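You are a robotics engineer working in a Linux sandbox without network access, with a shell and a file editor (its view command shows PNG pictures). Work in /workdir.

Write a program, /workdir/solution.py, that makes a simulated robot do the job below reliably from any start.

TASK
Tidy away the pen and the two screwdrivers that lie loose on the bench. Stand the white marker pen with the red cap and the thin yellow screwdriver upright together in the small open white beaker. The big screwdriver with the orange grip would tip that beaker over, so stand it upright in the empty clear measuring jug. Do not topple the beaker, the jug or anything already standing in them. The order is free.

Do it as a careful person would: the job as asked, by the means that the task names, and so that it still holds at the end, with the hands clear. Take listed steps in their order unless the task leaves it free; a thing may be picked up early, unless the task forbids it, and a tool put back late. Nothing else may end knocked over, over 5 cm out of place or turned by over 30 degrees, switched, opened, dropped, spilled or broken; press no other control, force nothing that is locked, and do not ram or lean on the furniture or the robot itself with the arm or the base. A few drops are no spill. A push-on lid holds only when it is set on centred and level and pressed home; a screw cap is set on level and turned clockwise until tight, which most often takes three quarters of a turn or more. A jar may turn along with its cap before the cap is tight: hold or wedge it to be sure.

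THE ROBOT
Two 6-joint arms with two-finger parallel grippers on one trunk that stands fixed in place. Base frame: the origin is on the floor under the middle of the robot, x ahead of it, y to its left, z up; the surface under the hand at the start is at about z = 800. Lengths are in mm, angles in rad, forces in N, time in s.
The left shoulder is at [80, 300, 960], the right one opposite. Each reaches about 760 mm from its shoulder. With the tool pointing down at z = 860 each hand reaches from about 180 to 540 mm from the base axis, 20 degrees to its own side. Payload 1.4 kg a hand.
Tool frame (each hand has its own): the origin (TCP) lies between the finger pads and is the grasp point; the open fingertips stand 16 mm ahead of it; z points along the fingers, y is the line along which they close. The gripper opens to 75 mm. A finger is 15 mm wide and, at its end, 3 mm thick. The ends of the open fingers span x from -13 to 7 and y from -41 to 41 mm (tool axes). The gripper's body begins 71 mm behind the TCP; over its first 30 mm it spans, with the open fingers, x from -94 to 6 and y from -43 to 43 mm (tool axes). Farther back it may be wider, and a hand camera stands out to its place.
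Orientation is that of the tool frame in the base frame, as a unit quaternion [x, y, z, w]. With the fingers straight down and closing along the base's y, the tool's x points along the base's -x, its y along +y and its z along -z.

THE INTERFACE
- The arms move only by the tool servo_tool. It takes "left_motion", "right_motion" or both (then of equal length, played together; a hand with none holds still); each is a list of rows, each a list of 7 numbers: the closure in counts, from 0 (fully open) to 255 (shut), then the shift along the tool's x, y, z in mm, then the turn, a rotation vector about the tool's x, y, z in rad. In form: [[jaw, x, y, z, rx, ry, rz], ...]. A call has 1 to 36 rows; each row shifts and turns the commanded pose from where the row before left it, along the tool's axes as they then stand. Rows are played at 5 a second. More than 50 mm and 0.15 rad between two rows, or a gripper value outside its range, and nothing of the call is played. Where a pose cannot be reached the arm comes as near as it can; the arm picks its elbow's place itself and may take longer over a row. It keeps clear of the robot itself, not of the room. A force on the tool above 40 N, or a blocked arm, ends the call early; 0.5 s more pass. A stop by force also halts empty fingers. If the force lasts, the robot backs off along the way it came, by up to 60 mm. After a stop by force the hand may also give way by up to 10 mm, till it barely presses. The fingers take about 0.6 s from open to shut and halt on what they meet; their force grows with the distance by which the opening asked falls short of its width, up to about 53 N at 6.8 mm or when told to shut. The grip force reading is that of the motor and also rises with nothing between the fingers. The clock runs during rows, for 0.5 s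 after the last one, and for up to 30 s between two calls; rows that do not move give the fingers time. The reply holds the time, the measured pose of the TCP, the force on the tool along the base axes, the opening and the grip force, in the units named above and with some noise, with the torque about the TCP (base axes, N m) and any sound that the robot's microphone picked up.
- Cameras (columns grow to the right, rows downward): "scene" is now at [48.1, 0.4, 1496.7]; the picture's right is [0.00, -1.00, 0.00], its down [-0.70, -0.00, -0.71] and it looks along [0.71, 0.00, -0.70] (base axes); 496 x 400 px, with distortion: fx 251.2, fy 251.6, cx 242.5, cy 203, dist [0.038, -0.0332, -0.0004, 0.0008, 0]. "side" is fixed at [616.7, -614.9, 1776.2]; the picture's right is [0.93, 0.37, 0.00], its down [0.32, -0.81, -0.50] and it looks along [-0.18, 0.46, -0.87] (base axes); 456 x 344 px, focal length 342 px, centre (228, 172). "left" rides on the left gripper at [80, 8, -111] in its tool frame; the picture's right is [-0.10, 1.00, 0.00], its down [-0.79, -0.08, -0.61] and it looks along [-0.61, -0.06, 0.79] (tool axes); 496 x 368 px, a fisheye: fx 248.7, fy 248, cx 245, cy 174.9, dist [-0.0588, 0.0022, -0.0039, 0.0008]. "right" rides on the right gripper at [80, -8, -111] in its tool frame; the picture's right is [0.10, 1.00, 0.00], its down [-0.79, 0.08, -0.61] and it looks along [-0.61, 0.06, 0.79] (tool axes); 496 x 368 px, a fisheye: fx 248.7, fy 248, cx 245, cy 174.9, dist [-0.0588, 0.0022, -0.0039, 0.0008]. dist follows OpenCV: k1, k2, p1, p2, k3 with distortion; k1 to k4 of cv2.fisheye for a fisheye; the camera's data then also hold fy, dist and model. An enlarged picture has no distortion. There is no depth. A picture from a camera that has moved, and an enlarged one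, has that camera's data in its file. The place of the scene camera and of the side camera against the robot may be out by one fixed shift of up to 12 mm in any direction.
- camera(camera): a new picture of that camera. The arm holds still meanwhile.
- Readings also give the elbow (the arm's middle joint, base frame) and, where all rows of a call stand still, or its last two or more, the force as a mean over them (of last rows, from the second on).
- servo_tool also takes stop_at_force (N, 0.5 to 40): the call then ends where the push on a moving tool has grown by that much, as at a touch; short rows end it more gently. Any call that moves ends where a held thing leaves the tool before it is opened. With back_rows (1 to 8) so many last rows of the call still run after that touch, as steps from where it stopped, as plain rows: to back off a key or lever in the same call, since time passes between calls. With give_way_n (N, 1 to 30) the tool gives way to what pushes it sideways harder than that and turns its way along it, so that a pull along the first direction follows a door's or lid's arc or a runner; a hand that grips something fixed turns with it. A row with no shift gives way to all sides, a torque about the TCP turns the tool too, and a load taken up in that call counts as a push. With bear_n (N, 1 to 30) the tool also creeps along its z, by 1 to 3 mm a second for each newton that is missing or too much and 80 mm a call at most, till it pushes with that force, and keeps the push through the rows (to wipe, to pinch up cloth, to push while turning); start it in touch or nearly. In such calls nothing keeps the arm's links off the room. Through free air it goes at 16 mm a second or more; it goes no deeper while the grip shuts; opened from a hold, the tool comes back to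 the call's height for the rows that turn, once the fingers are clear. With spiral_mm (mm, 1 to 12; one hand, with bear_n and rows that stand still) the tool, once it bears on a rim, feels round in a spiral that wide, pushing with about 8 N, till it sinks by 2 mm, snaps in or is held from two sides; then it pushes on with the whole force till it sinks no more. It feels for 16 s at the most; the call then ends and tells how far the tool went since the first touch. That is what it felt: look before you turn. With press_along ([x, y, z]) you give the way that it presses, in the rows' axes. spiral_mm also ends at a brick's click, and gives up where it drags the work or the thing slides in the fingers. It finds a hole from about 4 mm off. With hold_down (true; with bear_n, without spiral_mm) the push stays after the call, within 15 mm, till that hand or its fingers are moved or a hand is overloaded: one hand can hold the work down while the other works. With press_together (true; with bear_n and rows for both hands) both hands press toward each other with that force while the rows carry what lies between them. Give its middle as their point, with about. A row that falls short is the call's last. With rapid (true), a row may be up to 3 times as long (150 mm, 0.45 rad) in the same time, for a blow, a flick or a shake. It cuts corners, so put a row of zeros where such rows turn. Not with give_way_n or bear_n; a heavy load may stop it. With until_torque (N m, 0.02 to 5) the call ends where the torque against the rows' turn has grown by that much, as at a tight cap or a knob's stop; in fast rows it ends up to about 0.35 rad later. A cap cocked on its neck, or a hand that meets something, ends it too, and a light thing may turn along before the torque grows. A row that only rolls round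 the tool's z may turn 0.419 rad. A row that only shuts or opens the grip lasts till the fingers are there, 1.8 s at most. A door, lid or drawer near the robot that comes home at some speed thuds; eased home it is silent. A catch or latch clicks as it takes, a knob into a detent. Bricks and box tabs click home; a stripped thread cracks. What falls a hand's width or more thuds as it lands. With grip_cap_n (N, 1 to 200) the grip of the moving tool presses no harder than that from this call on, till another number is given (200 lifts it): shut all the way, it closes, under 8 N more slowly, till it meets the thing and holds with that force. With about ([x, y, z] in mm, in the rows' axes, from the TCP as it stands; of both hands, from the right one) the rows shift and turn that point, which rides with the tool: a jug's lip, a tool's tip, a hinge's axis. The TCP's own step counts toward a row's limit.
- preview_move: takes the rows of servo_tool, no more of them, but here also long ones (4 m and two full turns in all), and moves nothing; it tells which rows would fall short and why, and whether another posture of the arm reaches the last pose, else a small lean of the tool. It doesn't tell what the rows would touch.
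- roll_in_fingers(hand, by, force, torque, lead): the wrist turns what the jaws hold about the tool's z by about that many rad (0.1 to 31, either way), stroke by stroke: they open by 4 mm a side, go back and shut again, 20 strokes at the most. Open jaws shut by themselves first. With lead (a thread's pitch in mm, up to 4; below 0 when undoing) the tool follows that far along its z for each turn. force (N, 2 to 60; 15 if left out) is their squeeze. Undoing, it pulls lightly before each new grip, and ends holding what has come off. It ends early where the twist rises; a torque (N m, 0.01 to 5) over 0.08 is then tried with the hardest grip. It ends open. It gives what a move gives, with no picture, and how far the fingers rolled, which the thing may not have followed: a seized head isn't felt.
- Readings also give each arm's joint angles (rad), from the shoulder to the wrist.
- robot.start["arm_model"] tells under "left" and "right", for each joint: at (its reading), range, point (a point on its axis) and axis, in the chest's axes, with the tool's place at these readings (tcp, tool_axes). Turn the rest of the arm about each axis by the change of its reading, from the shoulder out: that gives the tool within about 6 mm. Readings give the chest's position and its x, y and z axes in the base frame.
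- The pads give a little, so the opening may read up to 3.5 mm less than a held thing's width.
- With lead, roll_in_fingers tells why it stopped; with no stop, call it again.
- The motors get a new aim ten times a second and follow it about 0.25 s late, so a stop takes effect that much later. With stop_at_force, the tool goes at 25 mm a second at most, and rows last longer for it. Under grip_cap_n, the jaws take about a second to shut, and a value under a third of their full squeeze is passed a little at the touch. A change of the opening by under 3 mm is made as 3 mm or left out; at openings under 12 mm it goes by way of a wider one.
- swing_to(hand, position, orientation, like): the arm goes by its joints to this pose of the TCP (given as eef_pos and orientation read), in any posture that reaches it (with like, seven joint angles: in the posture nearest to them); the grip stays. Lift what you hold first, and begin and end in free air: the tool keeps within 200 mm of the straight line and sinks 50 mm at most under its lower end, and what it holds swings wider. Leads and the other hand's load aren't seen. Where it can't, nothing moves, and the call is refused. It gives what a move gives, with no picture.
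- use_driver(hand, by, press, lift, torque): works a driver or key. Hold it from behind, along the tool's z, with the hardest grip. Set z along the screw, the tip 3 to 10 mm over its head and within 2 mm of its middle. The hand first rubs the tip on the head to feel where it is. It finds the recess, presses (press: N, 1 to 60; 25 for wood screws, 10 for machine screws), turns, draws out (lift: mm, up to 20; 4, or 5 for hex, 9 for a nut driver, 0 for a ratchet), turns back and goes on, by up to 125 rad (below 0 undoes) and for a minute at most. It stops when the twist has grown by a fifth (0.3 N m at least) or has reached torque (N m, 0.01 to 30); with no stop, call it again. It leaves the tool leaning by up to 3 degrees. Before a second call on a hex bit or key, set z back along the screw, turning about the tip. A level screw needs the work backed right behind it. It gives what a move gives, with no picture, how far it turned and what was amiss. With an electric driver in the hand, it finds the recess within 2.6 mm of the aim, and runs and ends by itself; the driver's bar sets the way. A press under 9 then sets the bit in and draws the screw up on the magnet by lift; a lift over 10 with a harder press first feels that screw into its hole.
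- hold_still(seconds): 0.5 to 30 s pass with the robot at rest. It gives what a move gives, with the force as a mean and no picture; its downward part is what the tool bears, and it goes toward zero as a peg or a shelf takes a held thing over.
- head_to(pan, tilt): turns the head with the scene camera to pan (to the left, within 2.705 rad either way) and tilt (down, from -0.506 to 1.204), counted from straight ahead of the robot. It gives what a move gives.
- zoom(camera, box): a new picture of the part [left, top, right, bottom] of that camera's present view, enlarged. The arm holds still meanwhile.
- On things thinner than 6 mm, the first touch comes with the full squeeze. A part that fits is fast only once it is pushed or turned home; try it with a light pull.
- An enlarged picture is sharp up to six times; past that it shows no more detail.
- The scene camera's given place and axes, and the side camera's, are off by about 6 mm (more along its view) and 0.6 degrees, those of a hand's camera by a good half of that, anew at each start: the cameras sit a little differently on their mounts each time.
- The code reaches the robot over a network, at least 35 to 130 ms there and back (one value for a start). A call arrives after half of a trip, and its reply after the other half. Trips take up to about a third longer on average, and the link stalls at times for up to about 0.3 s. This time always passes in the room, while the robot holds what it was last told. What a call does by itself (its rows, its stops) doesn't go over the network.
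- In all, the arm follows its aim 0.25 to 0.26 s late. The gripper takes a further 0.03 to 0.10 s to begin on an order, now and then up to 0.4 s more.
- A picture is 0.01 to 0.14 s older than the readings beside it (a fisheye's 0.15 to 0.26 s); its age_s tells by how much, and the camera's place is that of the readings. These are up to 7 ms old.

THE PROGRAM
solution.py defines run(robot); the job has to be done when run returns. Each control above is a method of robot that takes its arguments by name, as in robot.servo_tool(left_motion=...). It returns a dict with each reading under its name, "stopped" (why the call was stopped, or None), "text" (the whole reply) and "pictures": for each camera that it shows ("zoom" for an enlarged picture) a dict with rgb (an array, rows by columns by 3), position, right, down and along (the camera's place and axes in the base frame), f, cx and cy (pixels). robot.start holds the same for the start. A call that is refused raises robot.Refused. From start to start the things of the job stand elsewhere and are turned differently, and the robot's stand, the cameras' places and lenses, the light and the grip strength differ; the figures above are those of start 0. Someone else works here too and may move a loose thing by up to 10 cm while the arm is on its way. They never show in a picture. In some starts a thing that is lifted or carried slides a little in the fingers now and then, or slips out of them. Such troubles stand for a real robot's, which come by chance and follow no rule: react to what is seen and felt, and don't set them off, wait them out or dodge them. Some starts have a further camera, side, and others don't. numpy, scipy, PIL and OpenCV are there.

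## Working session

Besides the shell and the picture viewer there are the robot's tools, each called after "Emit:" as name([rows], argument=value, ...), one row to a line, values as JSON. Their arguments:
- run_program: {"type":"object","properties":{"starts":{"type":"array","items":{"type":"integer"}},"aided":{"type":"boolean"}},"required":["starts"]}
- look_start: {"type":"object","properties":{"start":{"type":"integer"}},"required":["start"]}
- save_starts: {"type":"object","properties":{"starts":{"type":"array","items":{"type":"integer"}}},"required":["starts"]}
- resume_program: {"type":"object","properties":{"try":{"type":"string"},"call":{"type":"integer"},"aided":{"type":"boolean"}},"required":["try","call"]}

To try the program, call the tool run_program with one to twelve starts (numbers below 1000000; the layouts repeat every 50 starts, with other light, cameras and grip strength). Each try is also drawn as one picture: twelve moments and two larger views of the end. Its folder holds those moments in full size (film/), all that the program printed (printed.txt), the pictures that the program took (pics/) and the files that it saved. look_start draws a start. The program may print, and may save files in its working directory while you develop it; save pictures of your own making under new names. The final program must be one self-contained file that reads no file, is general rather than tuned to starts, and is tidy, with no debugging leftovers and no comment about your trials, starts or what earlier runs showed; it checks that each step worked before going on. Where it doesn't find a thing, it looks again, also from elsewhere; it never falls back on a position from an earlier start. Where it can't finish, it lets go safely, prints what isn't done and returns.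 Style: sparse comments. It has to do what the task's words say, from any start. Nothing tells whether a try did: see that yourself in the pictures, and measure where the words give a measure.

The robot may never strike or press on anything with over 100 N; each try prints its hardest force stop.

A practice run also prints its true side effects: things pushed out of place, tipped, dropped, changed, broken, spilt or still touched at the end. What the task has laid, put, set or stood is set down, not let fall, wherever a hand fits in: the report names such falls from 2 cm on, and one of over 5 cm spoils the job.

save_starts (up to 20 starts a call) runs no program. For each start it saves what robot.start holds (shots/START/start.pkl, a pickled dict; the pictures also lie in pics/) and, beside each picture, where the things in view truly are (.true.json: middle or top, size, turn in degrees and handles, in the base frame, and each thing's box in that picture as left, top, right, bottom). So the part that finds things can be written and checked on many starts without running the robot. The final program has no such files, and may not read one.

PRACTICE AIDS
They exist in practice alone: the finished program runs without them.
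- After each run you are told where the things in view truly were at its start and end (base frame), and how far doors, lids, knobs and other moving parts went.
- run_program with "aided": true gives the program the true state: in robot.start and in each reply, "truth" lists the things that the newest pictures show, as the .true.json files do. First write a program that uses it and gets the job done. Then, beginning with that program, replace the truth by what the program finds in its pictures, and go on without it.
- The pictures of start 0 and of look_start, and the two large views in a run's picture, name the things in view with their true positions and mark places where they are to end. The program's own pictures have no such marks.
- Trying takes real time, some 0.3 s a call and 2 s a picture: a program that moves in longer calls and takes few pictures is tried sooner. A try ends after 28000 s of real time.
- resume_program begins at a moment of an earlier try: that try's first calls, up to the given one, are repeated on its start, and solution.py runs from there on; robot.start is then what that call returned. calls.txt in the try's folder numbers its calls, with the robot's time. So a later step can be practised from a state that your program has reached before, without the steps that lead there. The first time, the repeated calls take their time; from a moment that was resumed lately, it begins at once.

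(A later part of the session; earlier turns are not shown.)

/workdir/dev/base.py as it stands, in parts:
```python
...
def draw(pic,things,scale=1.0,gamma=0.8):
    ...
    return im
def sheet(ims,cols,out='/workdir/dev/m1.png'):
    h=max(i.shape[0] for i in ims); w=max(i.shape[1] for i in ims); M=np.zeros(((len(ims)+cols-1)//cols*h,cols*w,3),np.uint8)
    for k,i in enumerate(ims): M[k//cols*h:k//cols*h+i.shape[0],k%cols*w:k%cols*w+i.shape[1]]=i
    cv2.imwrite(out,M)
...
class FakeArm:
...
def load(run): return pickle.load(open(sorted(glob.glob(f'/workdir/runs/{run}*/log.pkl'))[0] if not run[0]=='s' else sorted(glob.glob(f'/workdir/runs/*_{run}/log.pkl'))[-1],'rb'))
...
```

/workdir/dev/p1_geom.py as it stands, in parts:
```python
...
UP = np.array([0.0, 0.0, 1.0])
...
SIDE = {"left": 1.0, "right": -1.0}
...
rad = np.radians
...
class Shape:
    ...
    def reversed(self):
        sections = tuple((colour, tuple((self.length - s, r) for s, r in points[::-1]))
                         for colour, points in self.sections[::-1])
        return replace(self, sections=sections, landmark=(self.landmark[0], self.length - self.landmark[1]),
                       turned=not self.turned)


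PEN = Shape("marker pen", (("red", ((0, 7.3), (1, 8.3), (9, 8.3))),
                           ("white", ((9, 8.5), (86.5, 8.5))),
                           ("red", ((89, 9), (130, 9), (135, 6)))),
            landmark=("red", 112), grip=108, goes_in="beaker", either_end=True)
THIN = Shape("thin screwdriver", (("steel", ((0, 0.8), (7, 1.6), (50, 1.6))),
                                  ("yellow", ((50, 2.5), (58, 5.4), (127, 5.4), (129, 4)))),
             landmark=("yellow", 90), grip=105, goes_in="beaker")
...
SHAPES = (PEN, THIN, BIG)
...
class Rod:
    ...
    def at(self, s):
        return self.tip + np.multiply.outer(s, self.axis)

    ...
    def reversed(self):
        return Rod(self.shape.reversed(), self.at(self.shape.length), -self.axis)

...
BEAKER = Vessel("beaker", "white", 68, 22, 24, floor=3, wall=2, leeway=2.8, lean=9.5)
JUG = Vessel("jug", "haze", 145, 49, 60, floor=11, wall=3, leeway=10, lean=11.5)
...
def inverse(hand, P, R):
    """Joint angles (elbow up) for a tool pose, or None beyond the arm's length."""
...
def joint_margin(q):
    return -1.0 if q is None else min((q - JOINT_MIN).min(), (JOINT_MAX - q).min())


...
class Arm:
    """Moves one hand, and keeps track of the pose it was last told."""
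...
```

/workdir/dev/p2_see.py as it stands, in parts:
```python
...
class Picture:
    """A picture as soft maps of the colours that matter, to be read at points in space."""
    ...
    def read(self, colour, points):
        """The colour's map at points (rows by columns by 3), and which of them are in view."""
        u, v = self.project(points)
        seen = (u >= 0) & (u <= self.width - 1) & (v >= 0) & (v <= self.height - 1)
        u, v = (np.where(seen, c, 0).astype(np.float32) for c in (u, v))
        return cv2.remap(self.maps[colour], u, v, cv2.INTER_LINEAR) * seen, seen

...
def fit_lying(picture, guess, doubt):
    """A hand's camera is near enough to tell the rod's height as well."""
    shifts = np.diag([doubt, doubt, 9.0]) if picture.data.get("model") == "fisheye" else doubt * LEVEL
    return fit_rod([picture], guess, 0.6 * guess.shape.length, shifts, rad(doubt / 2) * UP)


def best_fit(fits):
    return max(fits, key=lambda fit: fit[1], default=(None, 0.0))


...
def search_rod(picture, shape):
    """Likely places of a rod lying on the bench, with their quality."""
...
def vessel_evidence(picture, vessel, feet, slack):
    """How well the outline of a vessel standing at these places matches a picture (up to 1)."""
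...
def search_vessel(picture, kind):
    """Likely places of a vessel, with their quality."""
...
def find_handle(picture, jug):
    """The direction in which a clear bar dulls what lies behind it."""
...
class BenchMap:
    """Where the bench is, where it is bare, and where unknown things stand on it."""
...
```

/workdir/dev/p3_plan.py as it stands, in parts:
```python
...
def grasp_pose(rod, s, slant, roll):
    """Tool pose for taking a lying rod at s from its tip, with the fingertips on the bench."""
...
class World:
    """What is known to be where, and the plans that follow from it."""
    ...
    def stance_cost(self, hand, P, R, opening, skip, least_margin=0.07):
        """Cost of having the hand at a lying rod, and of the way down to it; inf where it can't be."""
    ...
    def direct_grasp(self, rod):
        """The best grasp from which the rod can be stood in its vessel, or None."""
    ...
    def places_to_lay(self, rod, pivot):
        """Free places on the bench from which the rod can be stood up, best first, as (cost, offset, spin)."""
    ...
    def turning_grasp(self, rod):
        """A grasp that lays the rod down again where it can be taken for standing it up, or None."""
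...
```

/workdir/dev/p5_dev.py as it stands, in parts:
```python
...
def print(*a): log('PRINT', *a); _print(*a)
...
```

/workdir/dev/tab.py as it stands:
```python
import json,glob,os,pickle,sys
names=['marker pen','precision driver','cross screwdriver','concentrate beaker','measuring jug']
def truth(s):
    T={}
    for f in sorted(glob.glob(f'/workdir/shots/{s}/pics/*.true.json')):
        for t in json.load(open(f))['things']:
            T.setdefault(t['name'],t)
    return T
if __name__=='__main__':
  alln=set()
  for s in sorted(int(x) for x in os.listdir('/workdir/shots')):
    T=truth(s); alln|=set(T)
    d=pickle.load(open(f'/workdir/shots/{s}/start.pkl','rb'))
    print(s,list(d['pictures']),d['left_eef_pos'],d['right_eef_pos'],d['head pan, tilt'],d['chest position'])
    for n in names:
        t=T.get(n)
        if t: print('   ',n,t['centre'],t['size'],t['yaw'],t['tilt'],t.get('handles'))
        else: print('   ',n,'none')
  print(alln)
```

View /workdir/runs/022_start34/film.png

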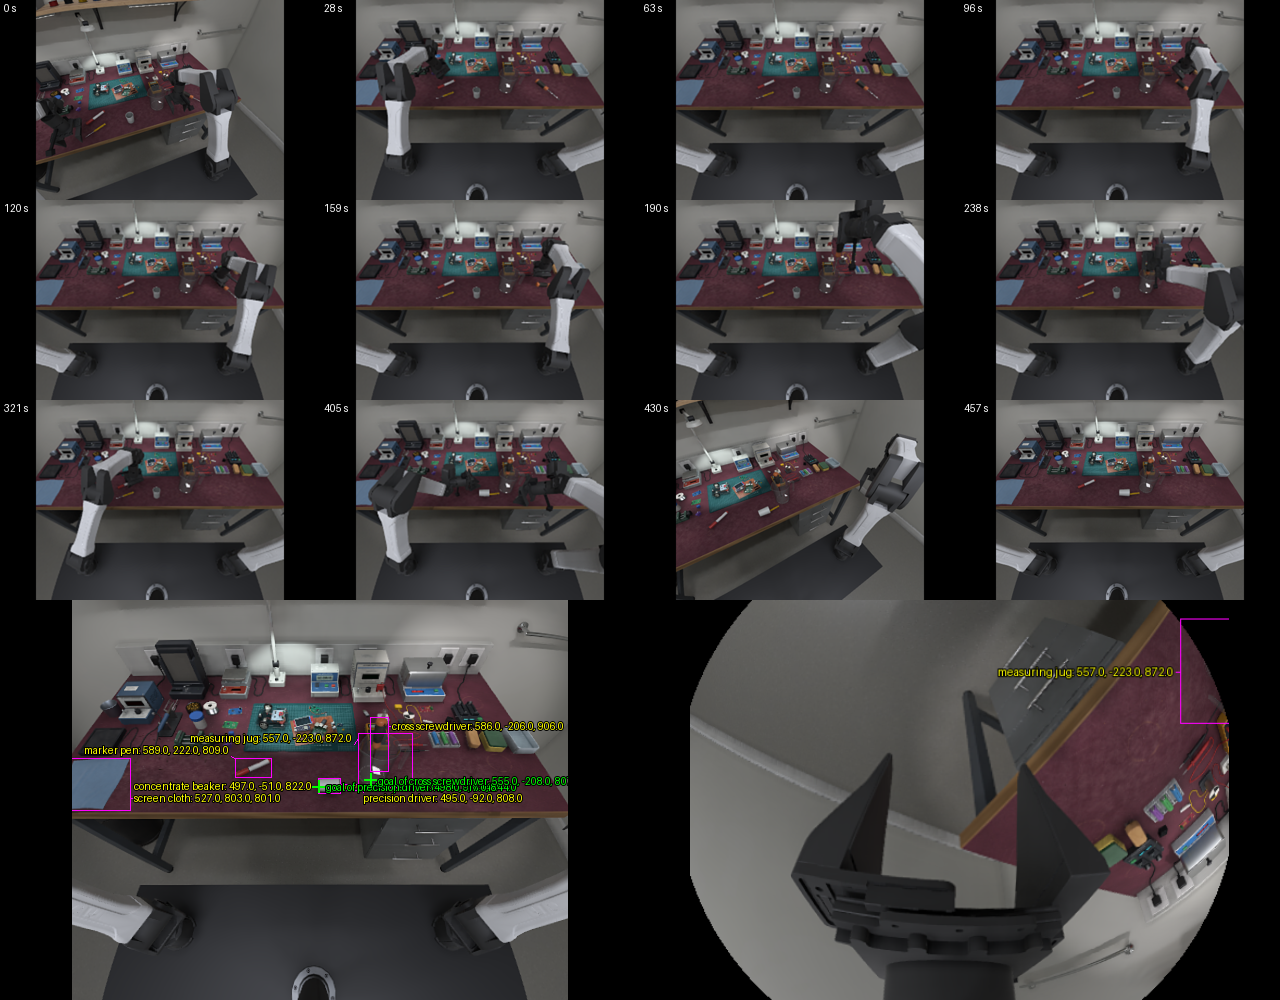

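```bash
cd /workdir/runs/022_start34; ls pics/*.png | sed 's/pics\///;s/.png//' | tr '\n' ' '; echo
```

```text
000_left 000_right 000_scene 000_side 010_scene 011_zoom 012_zoom 013_zoom 014_zoom 015_zoom 016_zoom 017_zoom 022_left 026_zoom 027_zoom 028_zoom 029_zoom 030_zoom 031_zoom 032_zoom 037_left 041_zoom 042_zoom 043_zoom 044_zoom 045_zoom 046_zoom 047_zoom 055_right 060_zoom 061_zoom 062_zoom 063_zoom 064_zoom 065_zoom 066_zoom 077_right 086_right 088_zoom 089_zoom 100_right 105_right 109_right 124_zoom 125_zoom 126_zoom 127_zoom 128_zoom 129_zoom 130_zoom 137_right 145_right 147_zoom 148_zoom 157_right 162_right 163_zoom 164_zoom 171_left 172_zoom 175_right 176_zoom 177_left 178_zoom 180_zoom 181_left 182_zoom 185_zoom 186_left 187_zoom 196_zoom 197_left 198_zoom 204_zoom 205_left 206_zoom 210_zoom 211_left 212_zoom 216_zoom 217_left 218_zoom 233_zoom 234_zoom 235_zoom 236_zoom 237_zoom 238_zoom 239_zoom 244_left 247_zoom 248_zoom 249_zoom 250_zoom 251_zoom 252_zoom 253_zoom 260_left 263_zoom 264_zoom 265_zoom 266_zoom 267_zoom 268_zoom 269_zoom 274_left 277_zoom 278_zoom 279_zoom 280_zoom 281_zoom 282_zoom 283_zoom 288_left 291_zoom 292_zoom 293_zoom 294_zoom 295_zoom 296_zoom 297_zoom 307_left 311_left 320_left 322_zoom 323_zoom 333_left 337_left 338_zoom 339_zoom 346_right 347_zoom 349_left 350_zoom 351_right 352_zoom 354_zoom 355_right 356_zoom 363_zoom 364_right 365_zoom 372_zoom 373_right 374_zoom 377_zoom 378_right 379_zoom 389_zoom 390_zoom 391_zoom 392_zoom 393_zoom 394_zoom 395_zoom 396_zoom 397_zoom 400_scene 401_zoom 402_zoom 403_zoom 404_zoom 406_scene 407_zoom 408_zoom 409_zoom 411_scene 412_zoom 413_zoom 414_zoom 415_zoom 418_left 421_left 425_right 428_right 432_scene 
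```

```bash
cd /workdir/dev; cat > pv.py <<'E'
# python pv.py RUN cols scale name,name,...
import sys,cv2,numpy as np,glob
run,cols,scale=sys.argv[1],int(sys.argv[2]),float(sys.argv[3]); ims=[]
for n in sys.argv[4].split(','):
    f=(glob.glob(f'/workdir/runs/{run}/pics/{n}*.png') or glob.glob(f'/workdir/runs/{run}/film/{n}*.png'))[0]
    im=cv2.resize(cv2.imread(f),None,fx=scale,fy=scale,interpolation=cv2.INTER_CUBIC); im=(255*(im/255.)**0.8).astype(np.uint8); cv2.putText(im,f.split('/')[-1][:-4],(4,14),0,0.5,(0,255,255),1); ims.append(im)
h=max(i.shape[0] for i in ims); w=max(i.shape[1] for i in ims); M=np.zeros(((len(ims)+cols-1)//cols*h,cols*w,3),np.uint8)
for k,i in enumerate(ims): M[k//cols*h:k//cols*h+i.shape[0],k%cols*w:k%cols*w+i.shape[1]]=i
cv2.imwrite('/workdir/dev/m1.png',M)
E
python pv.py 022_start34 3 0.85 022_,037_,244_,288_,346_,351_,364_,373_,378_
```

```text
(no output)
```

View /workdir/dev/m1.png

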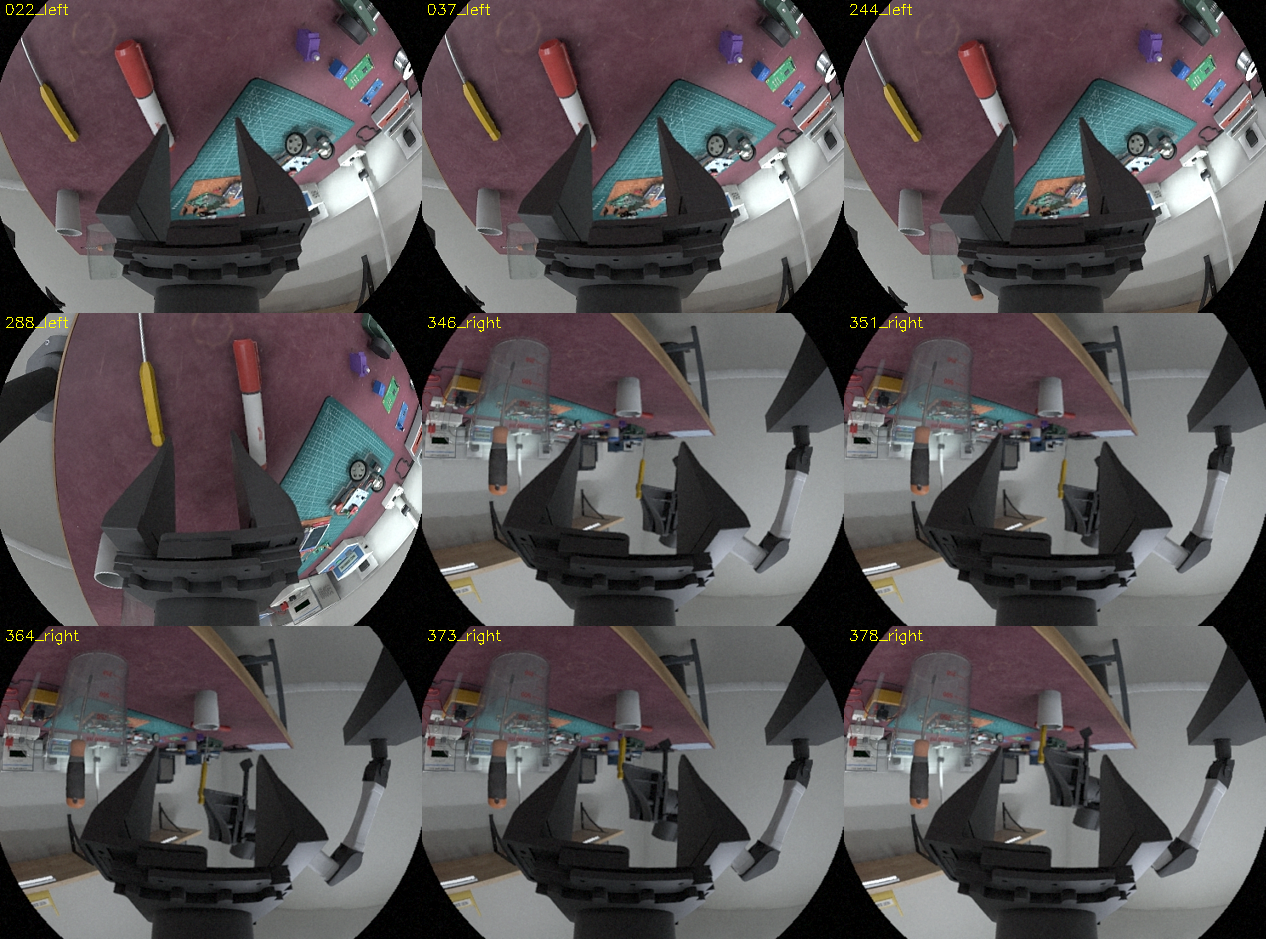

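```bash
cd /workdir/dev; python pv.py 022_start34 4 0.64 350_,352_,354_,356_,363_,365_,372_,374_,377_,379_,389_,390_; ls ../runs/022_start34/film; sed -n 335,362p ../runs/022_start34/calls.txt | tr '\n' ';'
```

```text
00_0s.png
01_28s.png
02_63s.png
03_96s.png
04_120s.png
05_159s.png
06_190s.png
07_238s.png
08_321s.png
09_405s.png
10_430s.png
11_457s.png
335 394.6 s servo_tool;336 395.5 s servo_tool;337 396.5 s servo_tool;338 397.5 s servo_tool;339 398.2 s servo_tool;340 398.3 s zoom;341 398.4 s camera;342 398.4 s zoom;343 399.6 s servo_tool;344 400.5 s servo_tool;345 400.6 s zoom;346 400.7 s camera;347 400.8 s zoom;348 401.7 s servo_tool;349 402.4 s servo_tool;350 403.2 s servo_tool;351 405.2 s servo_tool;352 407.9 s servo_tool;353 415.6 s servo_tool;354 418.1 s servo_tool;355 424.7 s servo_tool;356 424.8 s zoom;357 424.8 s zoom;358 425.1 s zoom;359 425.2 s zoom;360 425.5 s zoom;361 425.8 s zoom;362 426.0 s zoom;
```

View /workdir/dev/m1.png

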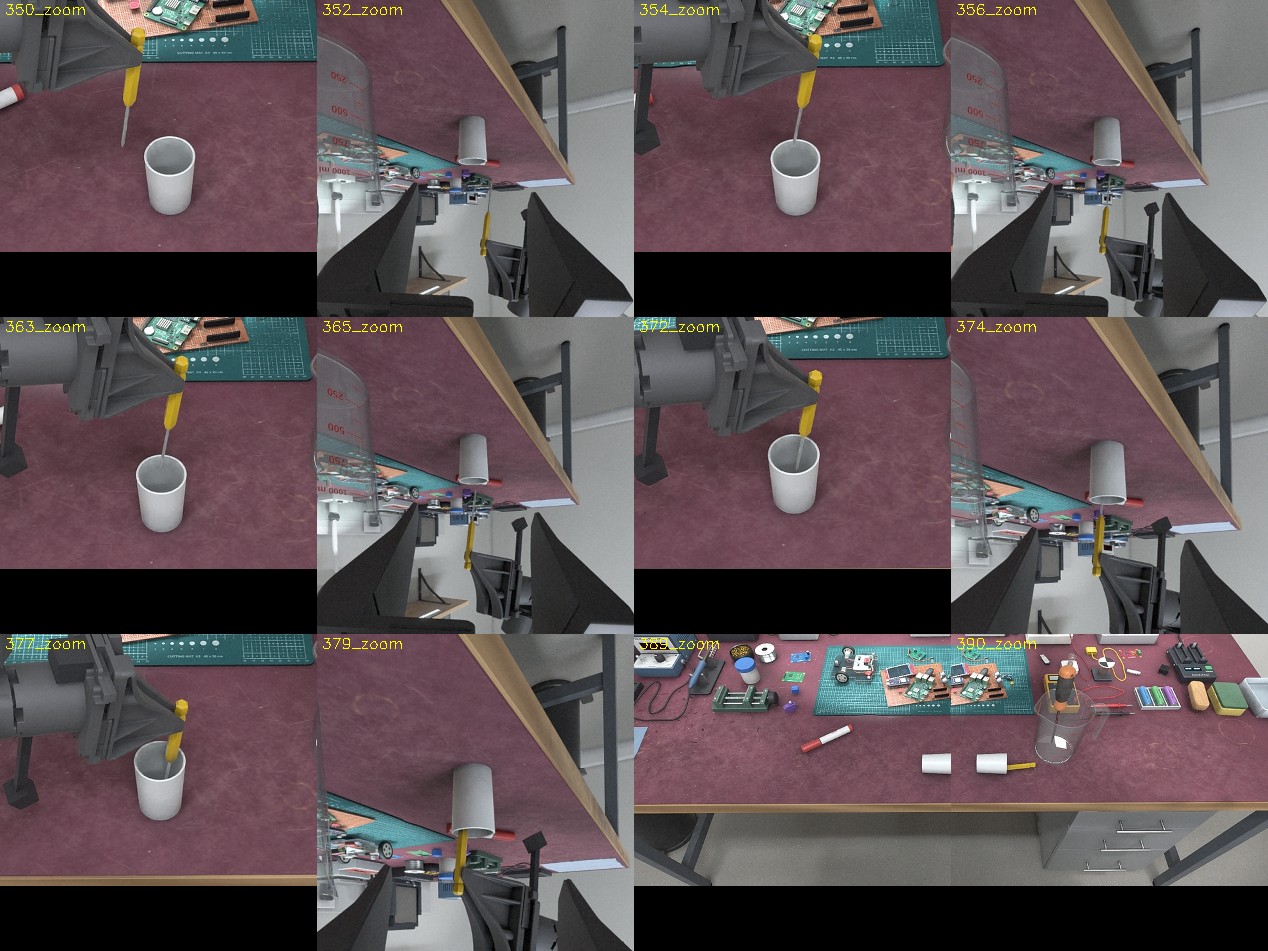

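```bash
cd /workdir/dev; cat p1_geom.py > ../solution.py; cat >> ../solution.py <<'E'

def run(robot):
    np.set_printoptions(precision=1, suppress=True, linewidth=200)
    def show(tag):
        r = robot.zoom(camera='scene', box=[190, 120, 320, 225])
        T = {t['name']: t for t in r['truth']}
        print(tag, r.get('time'), *[f"{n[:4]} {T[n]['centre']} size {T[n].get('size')} tilt {T[n].get('tilt')} yaw {T[n].get('yaw')}" for n in ('concentrate beaker', 'precision driver') if n in T])
    show('start')
    arm = Arm(robot, 'left'); print(arm.P, arm.R[:, 2], arm.width)
    closure = 255 * (1 - 32 / 75)
    robot.servo_tool(left_motion=[[closure, 0, 0, 0, 0, 0, 0]])
    for k in range(4):
        show(k); robot.hold_still(seconds=0.5)
E
```

```text
(no output)
```

Emit:
resume_program(try="022_start34", call=350, aided=true)

```text
start 34: the program ran to its end; ended at 410 s after 10 calls; force stops 0; side effects: concentrate beaker tipped; concentrate beaker was pushed out of place; picture: runs/023_start34/film.png
truly, at the start (base frame, mm): marker pen middle [589.0, 222.0, 809.0], turned 123.0 degrees; concentrate beaker middle [487.0, 0.0, 834.0], turned -84.0 degrees; precision driver middle [488.0, 221.0, 805.0], turned 115.0 degrees; cross screwdriver middle [529.0, -495.0, 815.0], turned -145.0 degrees; measuring jug middle [557.0, -223.0, 872.0], turned -84.0 degrees; probe lead middle [672.0, -245.0, 815.0]; meter probe middle [672.0, -388.0, 805.0], turned -90.0 degrees; servo motor middle [695.0, 335.0, 813.0], turned -55.0 degrees; meter probe middle [702.0, -388.0, 805.0], turned -90.0 degrees; multimeter dial middle [727.0, -250.0, 839.0], turned to 0.0 degrees (shut 0.0, open 120.0); vice screw middle [720.0, 401.0, 822.0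], turned to 0.0 degrees (shut 0.0, open 1800.0); multimeter middle [739.0, -250.0, 820.0], turned -90.0 degrees; probe lead middle [743.0, -349.0, 809.0]; vice jaw middle [720.0, 443.0, 826.0], slid to 0.0 (shut 0.0, open 30.0); board vice middle [720.0, 470.0, 820.0], turned -90.0 degrees; relay middle [765.0, 335.0, 809.0], turned -80.0 degrees
truly, at the end (base frame, mm): marker pen middle [589.0, 222.0, 809.0], turned 123.0 degrees; concentrate beaker middle [485.0, -49.0, 823.0], turned -12.0 degrees; precision driver middle [489.0, -104.0, 805.0], turned 90.0 degrees; cross screwdriver middle [586.0, -206.0, 906.0], turned -171.0 degrees; measuring jug middle [557.0, -223.0, 872.0], turned -83.0 degrees; touch sensor middle [757.0, 42.0, 808.0], turned -79.0 degrees; single-board computer middle [768.0, -14.0, 816.0], turned 63.0 degrees; probe lead middle [672.0, -245.0, 815.0]; perforated circuit board middle [791.0, -1.0, 809.0], turned -79.0 degrees; microcontroller board middle [789.0, 48.0, 814.0], turned -79.0 degrees; ultrasonic distance sensor middle [798.0, -81.0, 818.0], turned -79.0 degrees; flash drive middle [817.0, -39.0, 822.0], turned 63.0 degrees; small lithium cell middle [785.0, -122.0, 805.0], turned -86.0 degrees; multimeter dial middle [727.0, -250.0, 839.0], turned to 0.0 degrees (shut 0.0, open 120.0); cutting mat middle [824.0, 50.0, 801.0], turned -90.0 degrees; charger module middle [819.0, -109.0, 808.0], turned -108.0 degrees
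truly, parts that move: multimeter dial turns from 0 (shut) to 120 (open) degrees: 0 at the start, 0 to 0 on the way, 0 at the end; vice screw turns from 0 (shut) to 1800 (open) degrees: 0 at the start, 0 to 0 on the way, 0 at the end; vice jaw slides from 0 (shut) to 30 (open) mm: 0 at the start, 0 to 0 on the way, 0 at the end; test motor disc turns from 0 (shut) to 360 (open) degrees: -0 at the start, -0 to -0 on the way, -0 at the end; left robot wheel turns from 0 (shut) to 360 (open) degrees: -0 at the start, -0 to -0 on the way, -0 at the end
start None conc [492.0, -3.0, 834.0] size [48.0, 47.0, 68.0] tilt 0 yaw -84.0 prec [498.0, -15.0, 868.0] size [129.0, 12.0, 10.0] tilt 83 yaw 94.0
[497.3  -7.7 911.8] [ 0.3 -0.9 -0.2] 9.2
0 None conc [491.0, -21.0, 840.0] size [48.0, 47.0, 68.0] tilt 28 yaw -82.0 prec [492.0, -45.0, 860.0] size [129.0, 12.0, 10.0] tilt 39 yaw 91.0
1 None conc [485.0, -49.0, 823.0] size [48.0, 47.0, 68.0] tilt 87 yaw -12.0 prec [489.0, -104.0, 805.0] size [129.0, 12.0, 10.0] tilt 0 yaw 90.0
2 None conc [485.0, -49.0, 823.0] size [48.0, 47.0, 68.0] tilt 87 yaw -12.0 prec [489.0, -104.0, 805.0] size [129.0, 12.0, 10.0] tilt 0 yaw 90.0
3 None conc [485.0, -49.0, 823.0] size [48.0, 47.0, 68.0] tilt 87 yaw -12.0 prec [489.0, -104.0, 805.0] size [129.0, 12.0, 10.0] tilt 0 yaw 90.0
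```

```bash
cd /workdir/dev; cat >> base.py <<'E'
import json
exec(compile(open('/workdir/dev/p4_job.py').read(),'p4_job','exec'))
def pic(run,name):
    f=glob.glob(f'/workdir/runs/{run}/pics/{name}*.png')[0]; d=json.load(open(f[:-3]+'json')); d['rgb']=cv2.imread(f)[...,::-1].copy(); return Picture(d)
def world_of(run,a='011',b='012'):
    P=[pic(run,a),pic(run,b)]; w=World({h:FakeArm(h) for h in SIDE}); w.eye=P[0].eye
    for k in (BEAKER,JUG):
        v,q=best_fit(f for p in P for f in search_vessel(p,k))
        if k is JUG: v=replace(v,handle=find_handle(max(P,key=lambda p:vessel_evidence(p,v,v.foot[None],2.5)[0]),v))
        w.vessels[k.name]=v
    for s in SHAPES:
        r,q=best_fit(f for p in P for f in search_rod(p,s))
        if q>0.5: w.rods[s.name]=r
    w.bench=BenchMap(P,[*w.rods.values(),*w.vessels.values()]); return w
E
cat > t27.py <<'E'
exec(open('base.py').read())
w=world_of('022_start34'); r=w.rods[PEN.name]; g=w.direct_grasp(r); print(r.at(67),r.axis, g.hand,g.rod.shape.turned,np.degrees(g.slant),g.P)
ims=[]
for n in ('022','037','244','288'):
    p=pic('022_start34',n); rod=g.rod if n!='288' else w.rods[THIN.name]
    a,qa=fit_lying(p,rod,13); b,qb=best_fit(search_rod(p,rod.shape))
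    for s,q in((a,qa),(b,qb)): print(n,f'{q:.2f}',s.at(105)-rod.at(105),np.degrees(np.arccos(s.axis@rod.axis)).round(1))
    ims.append(draw(p,[rod,a if qa+.1>qb else b],1.2))
sheet(ims,2)
E
python t27.py
```

```text
Traceback (most recent call last):
  File "/workdir/dev/t27.py", line 2, in <module>
    w=world_of('022_start34'); r=w.rods[PEN.name]; g=w.direct_grasp(r); print(r.at(67),r.axis, g.hand,g.rod.shape.turned,np.degrees(g.slant),g.P)
                                                                                               ^^^^^^
AttributeError: 'NoneType' object has no attribute 'hand'
```

View /workdir/dev/m1.png

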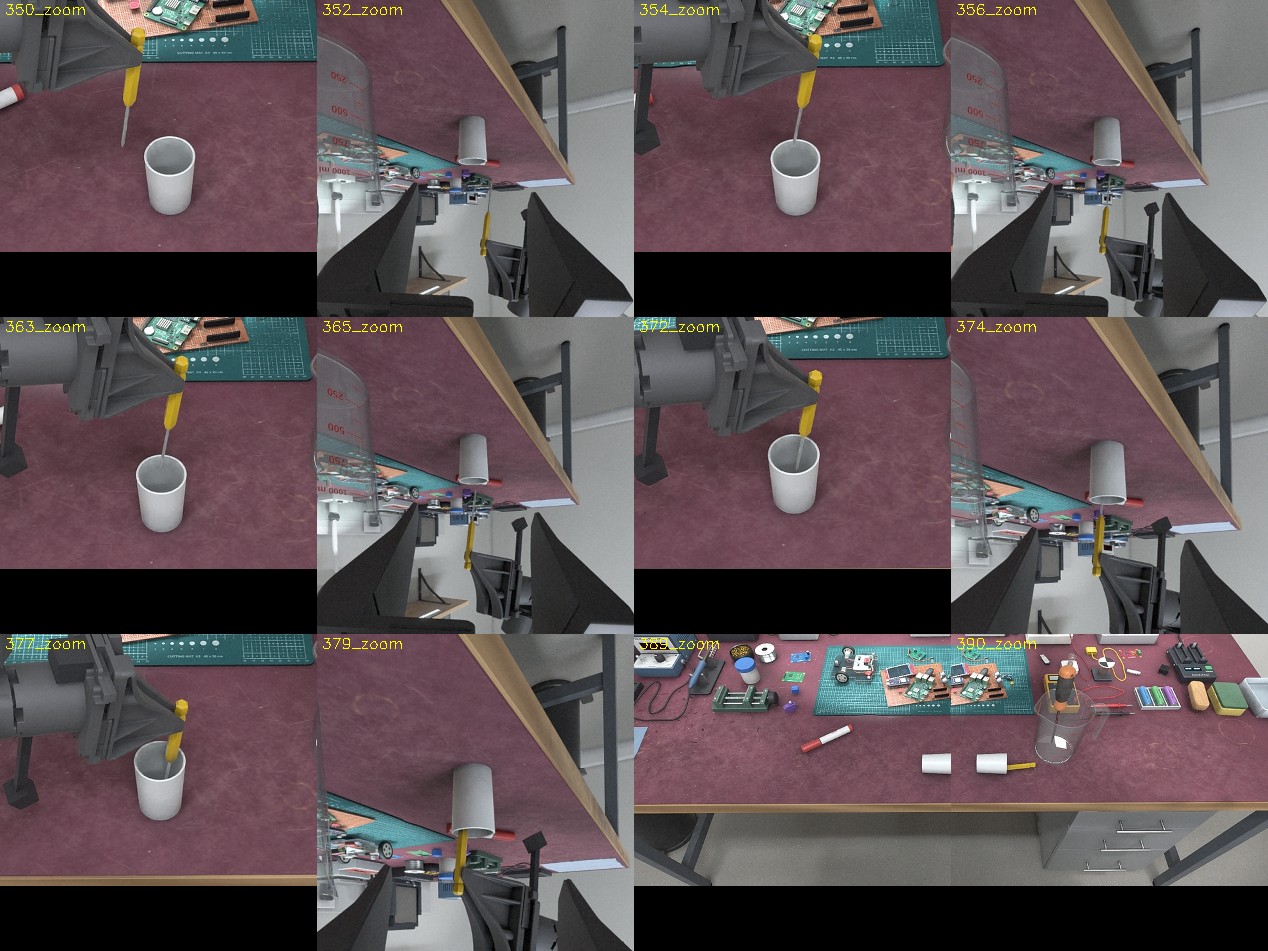

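```bash
cd /workdir/dev; sed -i 's/g=w.direct_grasp(r);/g=w.turning_grasp(r);/' t27.py; python t27.py; cat ../runs/022_start34/pics/022_left.json
```

```text
[627.  230.5 809. ] [-0.6  0.8  0. ] left True -20.0 [610.2 251.9 819. ]
022 0.57 [-43.1 -12.1  -3. ] 0.6
022 0.58 [-43.6 -11.2  -1.9] 0.4
037 0.56 [-43.2 -12.7  -3.6] 0.4
037 0.59 [-131.6  137.9   11. ] 175.9
244 0.49 [-43.8 -13.   -4. ] 0.2
244 0.55 [-134.7  135.8   10.1] 178.8
288 0.91 [-37.4 -12.3  -2.5] 0.4
288 0.92 [-37.  -14.2  -6.8] 0.4
{"position": [540.4, 342.8, 945.9], "right": [0.8629, 0.4411, 0.2466], "down": [0.0671, -0.5836, 0.8092], "along": [0.5009, -0.6817, -0.5332], "f": 248.7, "cx": 245.0, "cy": 174.9, "fy": 248.0, "dist": [-0.0588, 0.0022, -0.0039, 0.0008], "model": "fisheye", "age_s": 0.191}
```

```bash
cd /workdir/dev; cat > t28.py <<'E'
exec(open('base.py').read())
for run,T in (('022_start37',dict(pen=(599,190),beaker=(627,100))),('022_start36',dict(pen=(588,250),beaker=(586,15)))):
    w=world_of(run); r=w.rods[PEN.name]; print(run,'pen err',r.at(67)[:2]-T['pen'],'beaker err',w.vessels['beaker'].foot[:2]-T['beaker'],r.axis)
w=world_of('022_start37'); r=w.rods[PEN.name]
for shift in (0,1):
    if shift: w.shift(np.r_[(599,190)-r.at(67)[:2],0]); r=w.rods[PEN.name]
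    print('direct',w.direct_grasp(r) is not None,'turning',w.turning_grasp(r) is not None, 'places',len(w.places_to_lay(r,r.at(90))))
    for way in (r,r.reversed()):
      for s in (20,45,67,90,108):
        out=[]
        for sl in (-30,-20,-10,0,10,20,30,40):
            best=None
            for roll in (0,12,-12,25,-25,35,-35):
                P,R=grasp_pose(way,s,rad(sl),rad(roll)); lo,hi=inverse('left',P-6*UP,R),inverse('left',P+50*UP,R); m=min(joint_margin(lo),joint_margin(hi))
                c=w.stance_cost('left',P,R,47,(PEN.name,))
                k=(c,-m,roll)
                best=k if best is None or k<best else best
            out.append(f'{best[0]:4.1f}/{-best[1]:5.2f}/{best[2]:3d}')
        print(int(way.shape.turned),f'{s:3d}',' | '.join(out))
E
python t28.py; python pv.py 022_start37 2 1.2 011_,012_
```

```text
022_start37 pen err [ 1.5 14.2] beaker err [ 6.7 11.2] [ 0.9 -0.3  0. ]
022_start36 pen err [-16.1   3.2] beaker err [-9.6  2.6] [-0.1  1.   0. ]
direct False turning False places 149
0  20  0.0/ 1.09/-25 |  0.0/ 0.72/-12 |  0.4/ 0.14/  0 |  inf/-1.00/-35 |  inf/-1.00/-35 |  inf/-1.00/-35 |  inf/-1.00/-35 |  inf/-1.00/-35
0  45  0.0/ 0.88/-12 |  0.0/ 0.42/  0 |  inf/-0.15/-35 |  inf/-1.00/-35 |  inf/-1.00/-35 |  inf/-1.00/-35 |  inf/-1.00/-35 |  inf/-1.00/-35
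0  67  0.0/ 0.58/ 12 |  1.7/ 0.11/  0 |  inf/-1.00/-35 |  inf/-1.00/-35 |  inf/-1.00/-35 |  inf/-1.00/-35 |  inf/-1.00/-35 |  inf/-1.00/-35
0  90  0.0/ 0.34/ 12 |  inf/-0.00/-35 |  inf/-1.00/-35 |  inf/-1.00/-35 |  inf/-1.00/-35 |  inf/-1.00/-35 |  inf/-1.00/-35 |  inf/-1.00/-35
0 108  1.7/ 0.20/  0 |  inf/-1.00/-35 |  inf/-1.00/-35 |  inf/-1.00/-35 |  inf/-1.00/-35 |  inf/-1.00/-35 |  inf/-1.00/-35 |  inf/-1.00/-35
1  20  inf/-1.00/-35 |  inf/-1.00/-35 |  inf/-1.00/-35 |  inf/-1.00/-35 |  inf/-0.93/  0 |  inf/-0.87/ 35 |  inf/-0.74/ 35 |  inf/-0.63/ 35
1  45  inf/-1.00/-35 |  inf/-1.00/-35 |  inf/-1.00/-35 |  inf/-1.00/-35 |  inf/-0.83/-25 |  inf/-0.87/ 35 |  inf/-0.74/ 35 |  inf/-0.63/ 35
1  67  inf/-1.00/-35 |  inf/-1.00/-35 |  inf/-1.00/-35 |  inf/-0.92/  0 |  inf/-0.76/-35 |  inf/-0.87/ 35 |  inf/-0.74/ 35 |  inf/-0.63/ 35
1  90  inf/-1.00/-35 |  inf/-1.00/-35 |  inf/-1.00/-35 |  inf/-0.74/-25 |  inf/-0.74/-35 |  inf/-0.86/-35 |  inf/-0.74/ 35 |  inf/-0.63/ 35
1 108  inf/-1.00/-35 |  inf/-1.00/-35 |  inf/-0.90/ 35 |  inf/-0.63/-35 |  inf/-0.72/-35 |  inf/-0.84/-35 |  inf/-0.74/ 35 |  inf/-0.63/ 35
direct False turning False places 152
0  20  0.0/ 1.07/-25 |  0.0/ 0.70/-12 |  0.5/ 0.13/  0 |  inf/-1.00/-35 |  inf/-1.00/-35 |  inf/-1.00/-35 |  inf/-1.00/-35 |  inf/-1.00/-35
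0  45  0.0/ 0.86/-12 |  0.0/ 0.41/  0 |  inf/-1.00/-35 |  inf/-1.00/-35 |  inf/-1.00/-35 |  inf/-1.00/-35 |  inf/-1.00/-35 |  inf/-1.00/-35
0  67  0.0/ 0.58/ 12 |  1.9/ 0.08/  0 |  inf/-1.00/-35 |  inf/-1.00/-35 |  inf/-1.00/-35 |  inf/-1.00/-35 |  inf/-1.00/-35 |  inf/-1.00/-35
0  90  0.0/ 0.35/ 12 |  inf/-1.00/-35 |  inf/-1.00/-35 |  inf/-1.00/-35 |  inf/-1.00/-35 |  inf/-1.00/-35 |  inf/-1.00/-35 |  inf/-1.00/-35
0 108  1.8/ 0.18/  0 |  inf/-1.00/-35 |  inf/-1.00/-35 |  inf/-1.00/-35 |  inf/-1.00/-35 |  inf/-1.00/-35 |  inf/-1.00/-35 |  inf/-1.00/-35
1  20  inf/-1.00/-35 |  inf/-1.00/-35 |  inf/-1.00/-35 |  inf/-1.00/-35 |  inf/-0.96/  0 |  inf/-0.90/ 35 |  inf/-0.77/ 35 |  inf/-0.66/ 35
1  45  inf/-1.00/-35 |  inf/-1.00/-35 |  inf/-1.00/-35 |  inf/-1.00/-35 |  inf/-0.81/-35 |  inf/-0.90/ 35 |  inf/-0.77/ 35 |  inf/-0.66/ 35
1  67  inf/-1.00/-35 |  inf/-1.00/-35 |  inf/-1.00/-35 |  inf/-0.95/  0 |  inf/-0.80/-35 |  inf/-0.90/ 35 |  inf/-0.77/ 35 |  inf/-0.66/ 35
1  90  inf/-1.00/-35 |  inf/-1.00/-35 |  inf/-1.00/-35 |  inf/-0.77/-25 |  inf/-0.78/-35 |  inf/-0.90/-35 |  inf/-0.77/ 35 |  inf/-0.66/ 35
1 108  inf/-1.00/-35 |  inf/-1.00/-35 |  inf/-0.87/ 35 |  inf/-0.66/-35 |  inf/-0.76/-35 |  inf/-0.88/-35 |  inf/-0.78/ 35 |  inf/-0.66/ 35
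```

View /workdir/dev/m1.png

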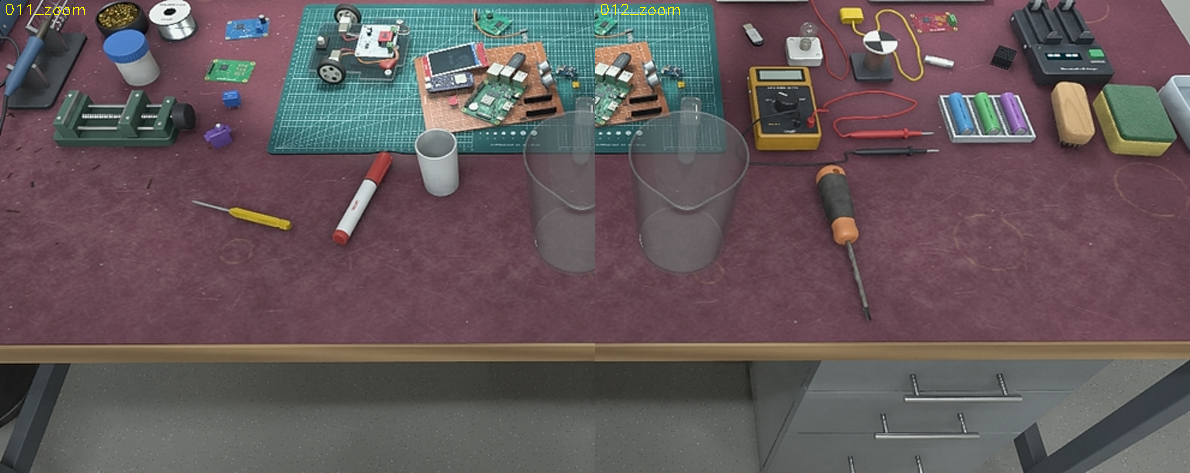

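```bash
cd /workdir/dev; ls ../runs/022_start36/pics/*.png | sed 's/.*pics\///;s/.png//;s/_zoom/z/;s/_left/L/;s/_right/R/' | tr '\n' ' '
```

```text
000L 000R 000_scene 000_side 010_scene 011z 012z 013z 014z 015z 016z 017z 022L 026z 027z 028z 029z 030z 031z 032z 037L 044L 046z 047z 060L 064L 065z 066z 075R 076z 079L 080z 081R 082z 085z 086R 087z 096z 097R 098z 103z 104R 105z 112z 113R 114z 118z 119R 120z 125z 126R 127z 140z 141z 142z 143z 144z 145z 146z 152L 156L 158z 159z 171L 176L 179L 195z 196z 197z 198z 199z 200z 201z 206L 210L 212z 213z 225L 229L 230z 231z 238R 239z 241L 242z 243R 244z 249L 266z 267z 268z 269z 270z 271z 272z 277L 282L 284z 285z 296L 300L 301z 302z 309R 310z 312L 313z 314R 315z 320L 337z 338z 339z 340z 341z 342z 343z 348R 352R 354z 355z 365R 369R 373R 387z 388z 389z 390z 391z 392z 393z 400R 403R 405z 406z 417R 421R 422z 423z 430L 431z 433R 434z 435L 436z 440L 441z 443R 444z 445L 446z 448z 449L 450z 457z 458L 459z 467z 468L 469z 476z 477L 478z 482z 483L 484z 496z 497z 498z 499z 500z 501z 502z 507L 510L 512z 513z 524L 528L 529z 530z 537R 538z 540L 541z 542R 543z 547L 564z 565z 566z 567z 568z 569z 570z 574L 578L 580z 581z 593L 597L 598z 599z 605R 606z 608L 609z 610R 611z 616L 632z 633z 634z 635z 636z 637z 638z 642L 645L 647z 648z 659L 663L 664z 665z 671R 672z 674L 675z 676R 677z 681L 682z 683R 684z 689R 690z 692L 693z 694R 695z 697z 698R 699z 700z 704R 705z 707L 708z 709z 712L 713z 714z 715z 718L 719z 720z 721z 724L 725z 726z 727z 731R 732z 734L 735z 736z 740R 741z 743L 744z 745z 749R 750z 752L 753z 754z 759R 760z 762L 763z 764z 768L 784z 785z 786z 787z 788z 789z 790z 791z 
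```

View /workdir/runs/022_start36/film.png

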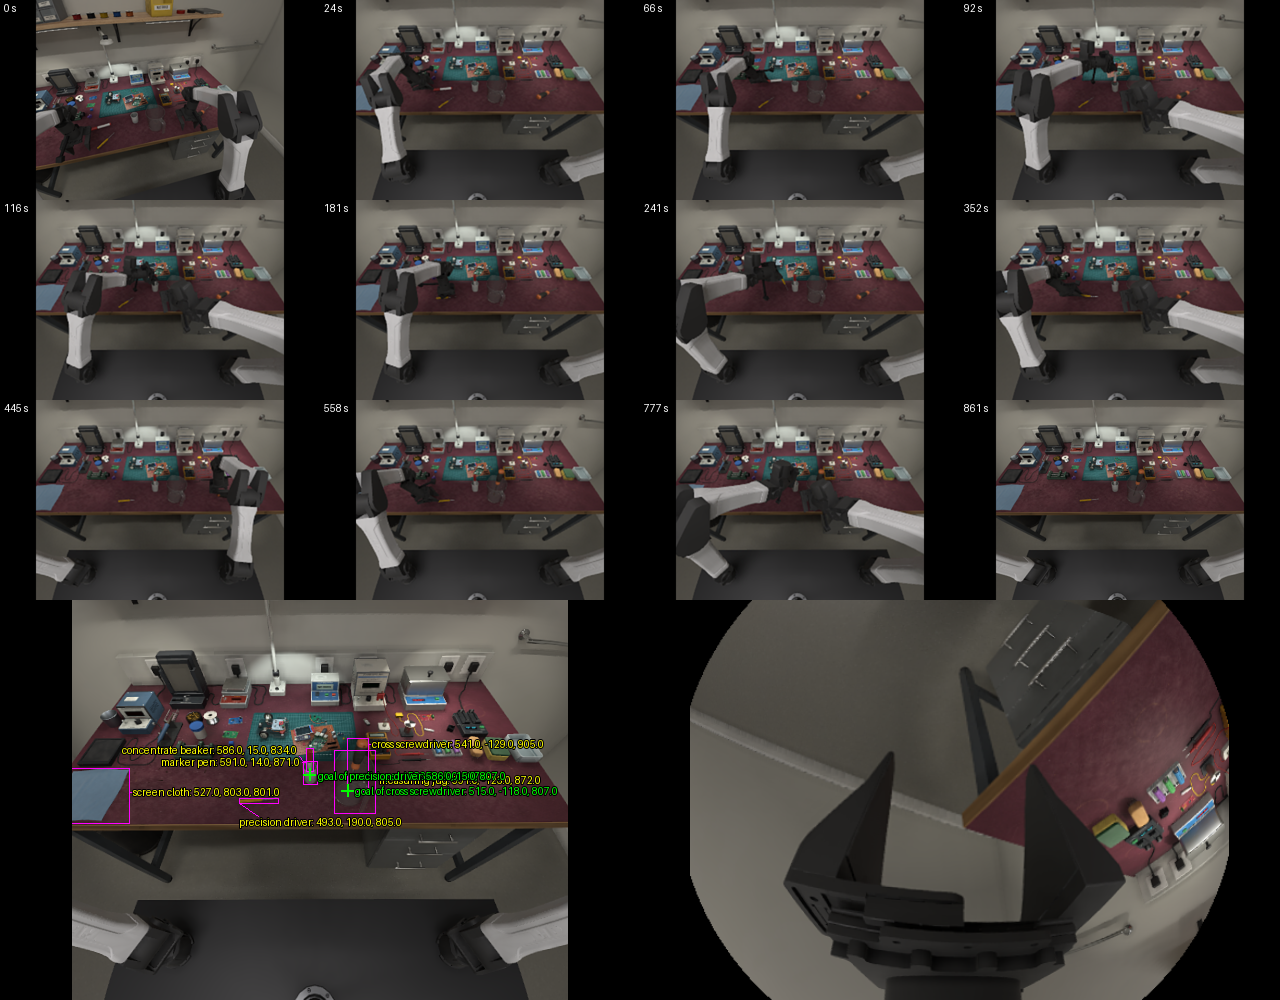

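```bash
cd /workdir/dev; python pv.py 022_start36 4 0.64 112_,114_,125_,127_,242_,244_,675_,677_,693_,695_,708_,720_
```

```text
(no output)
```

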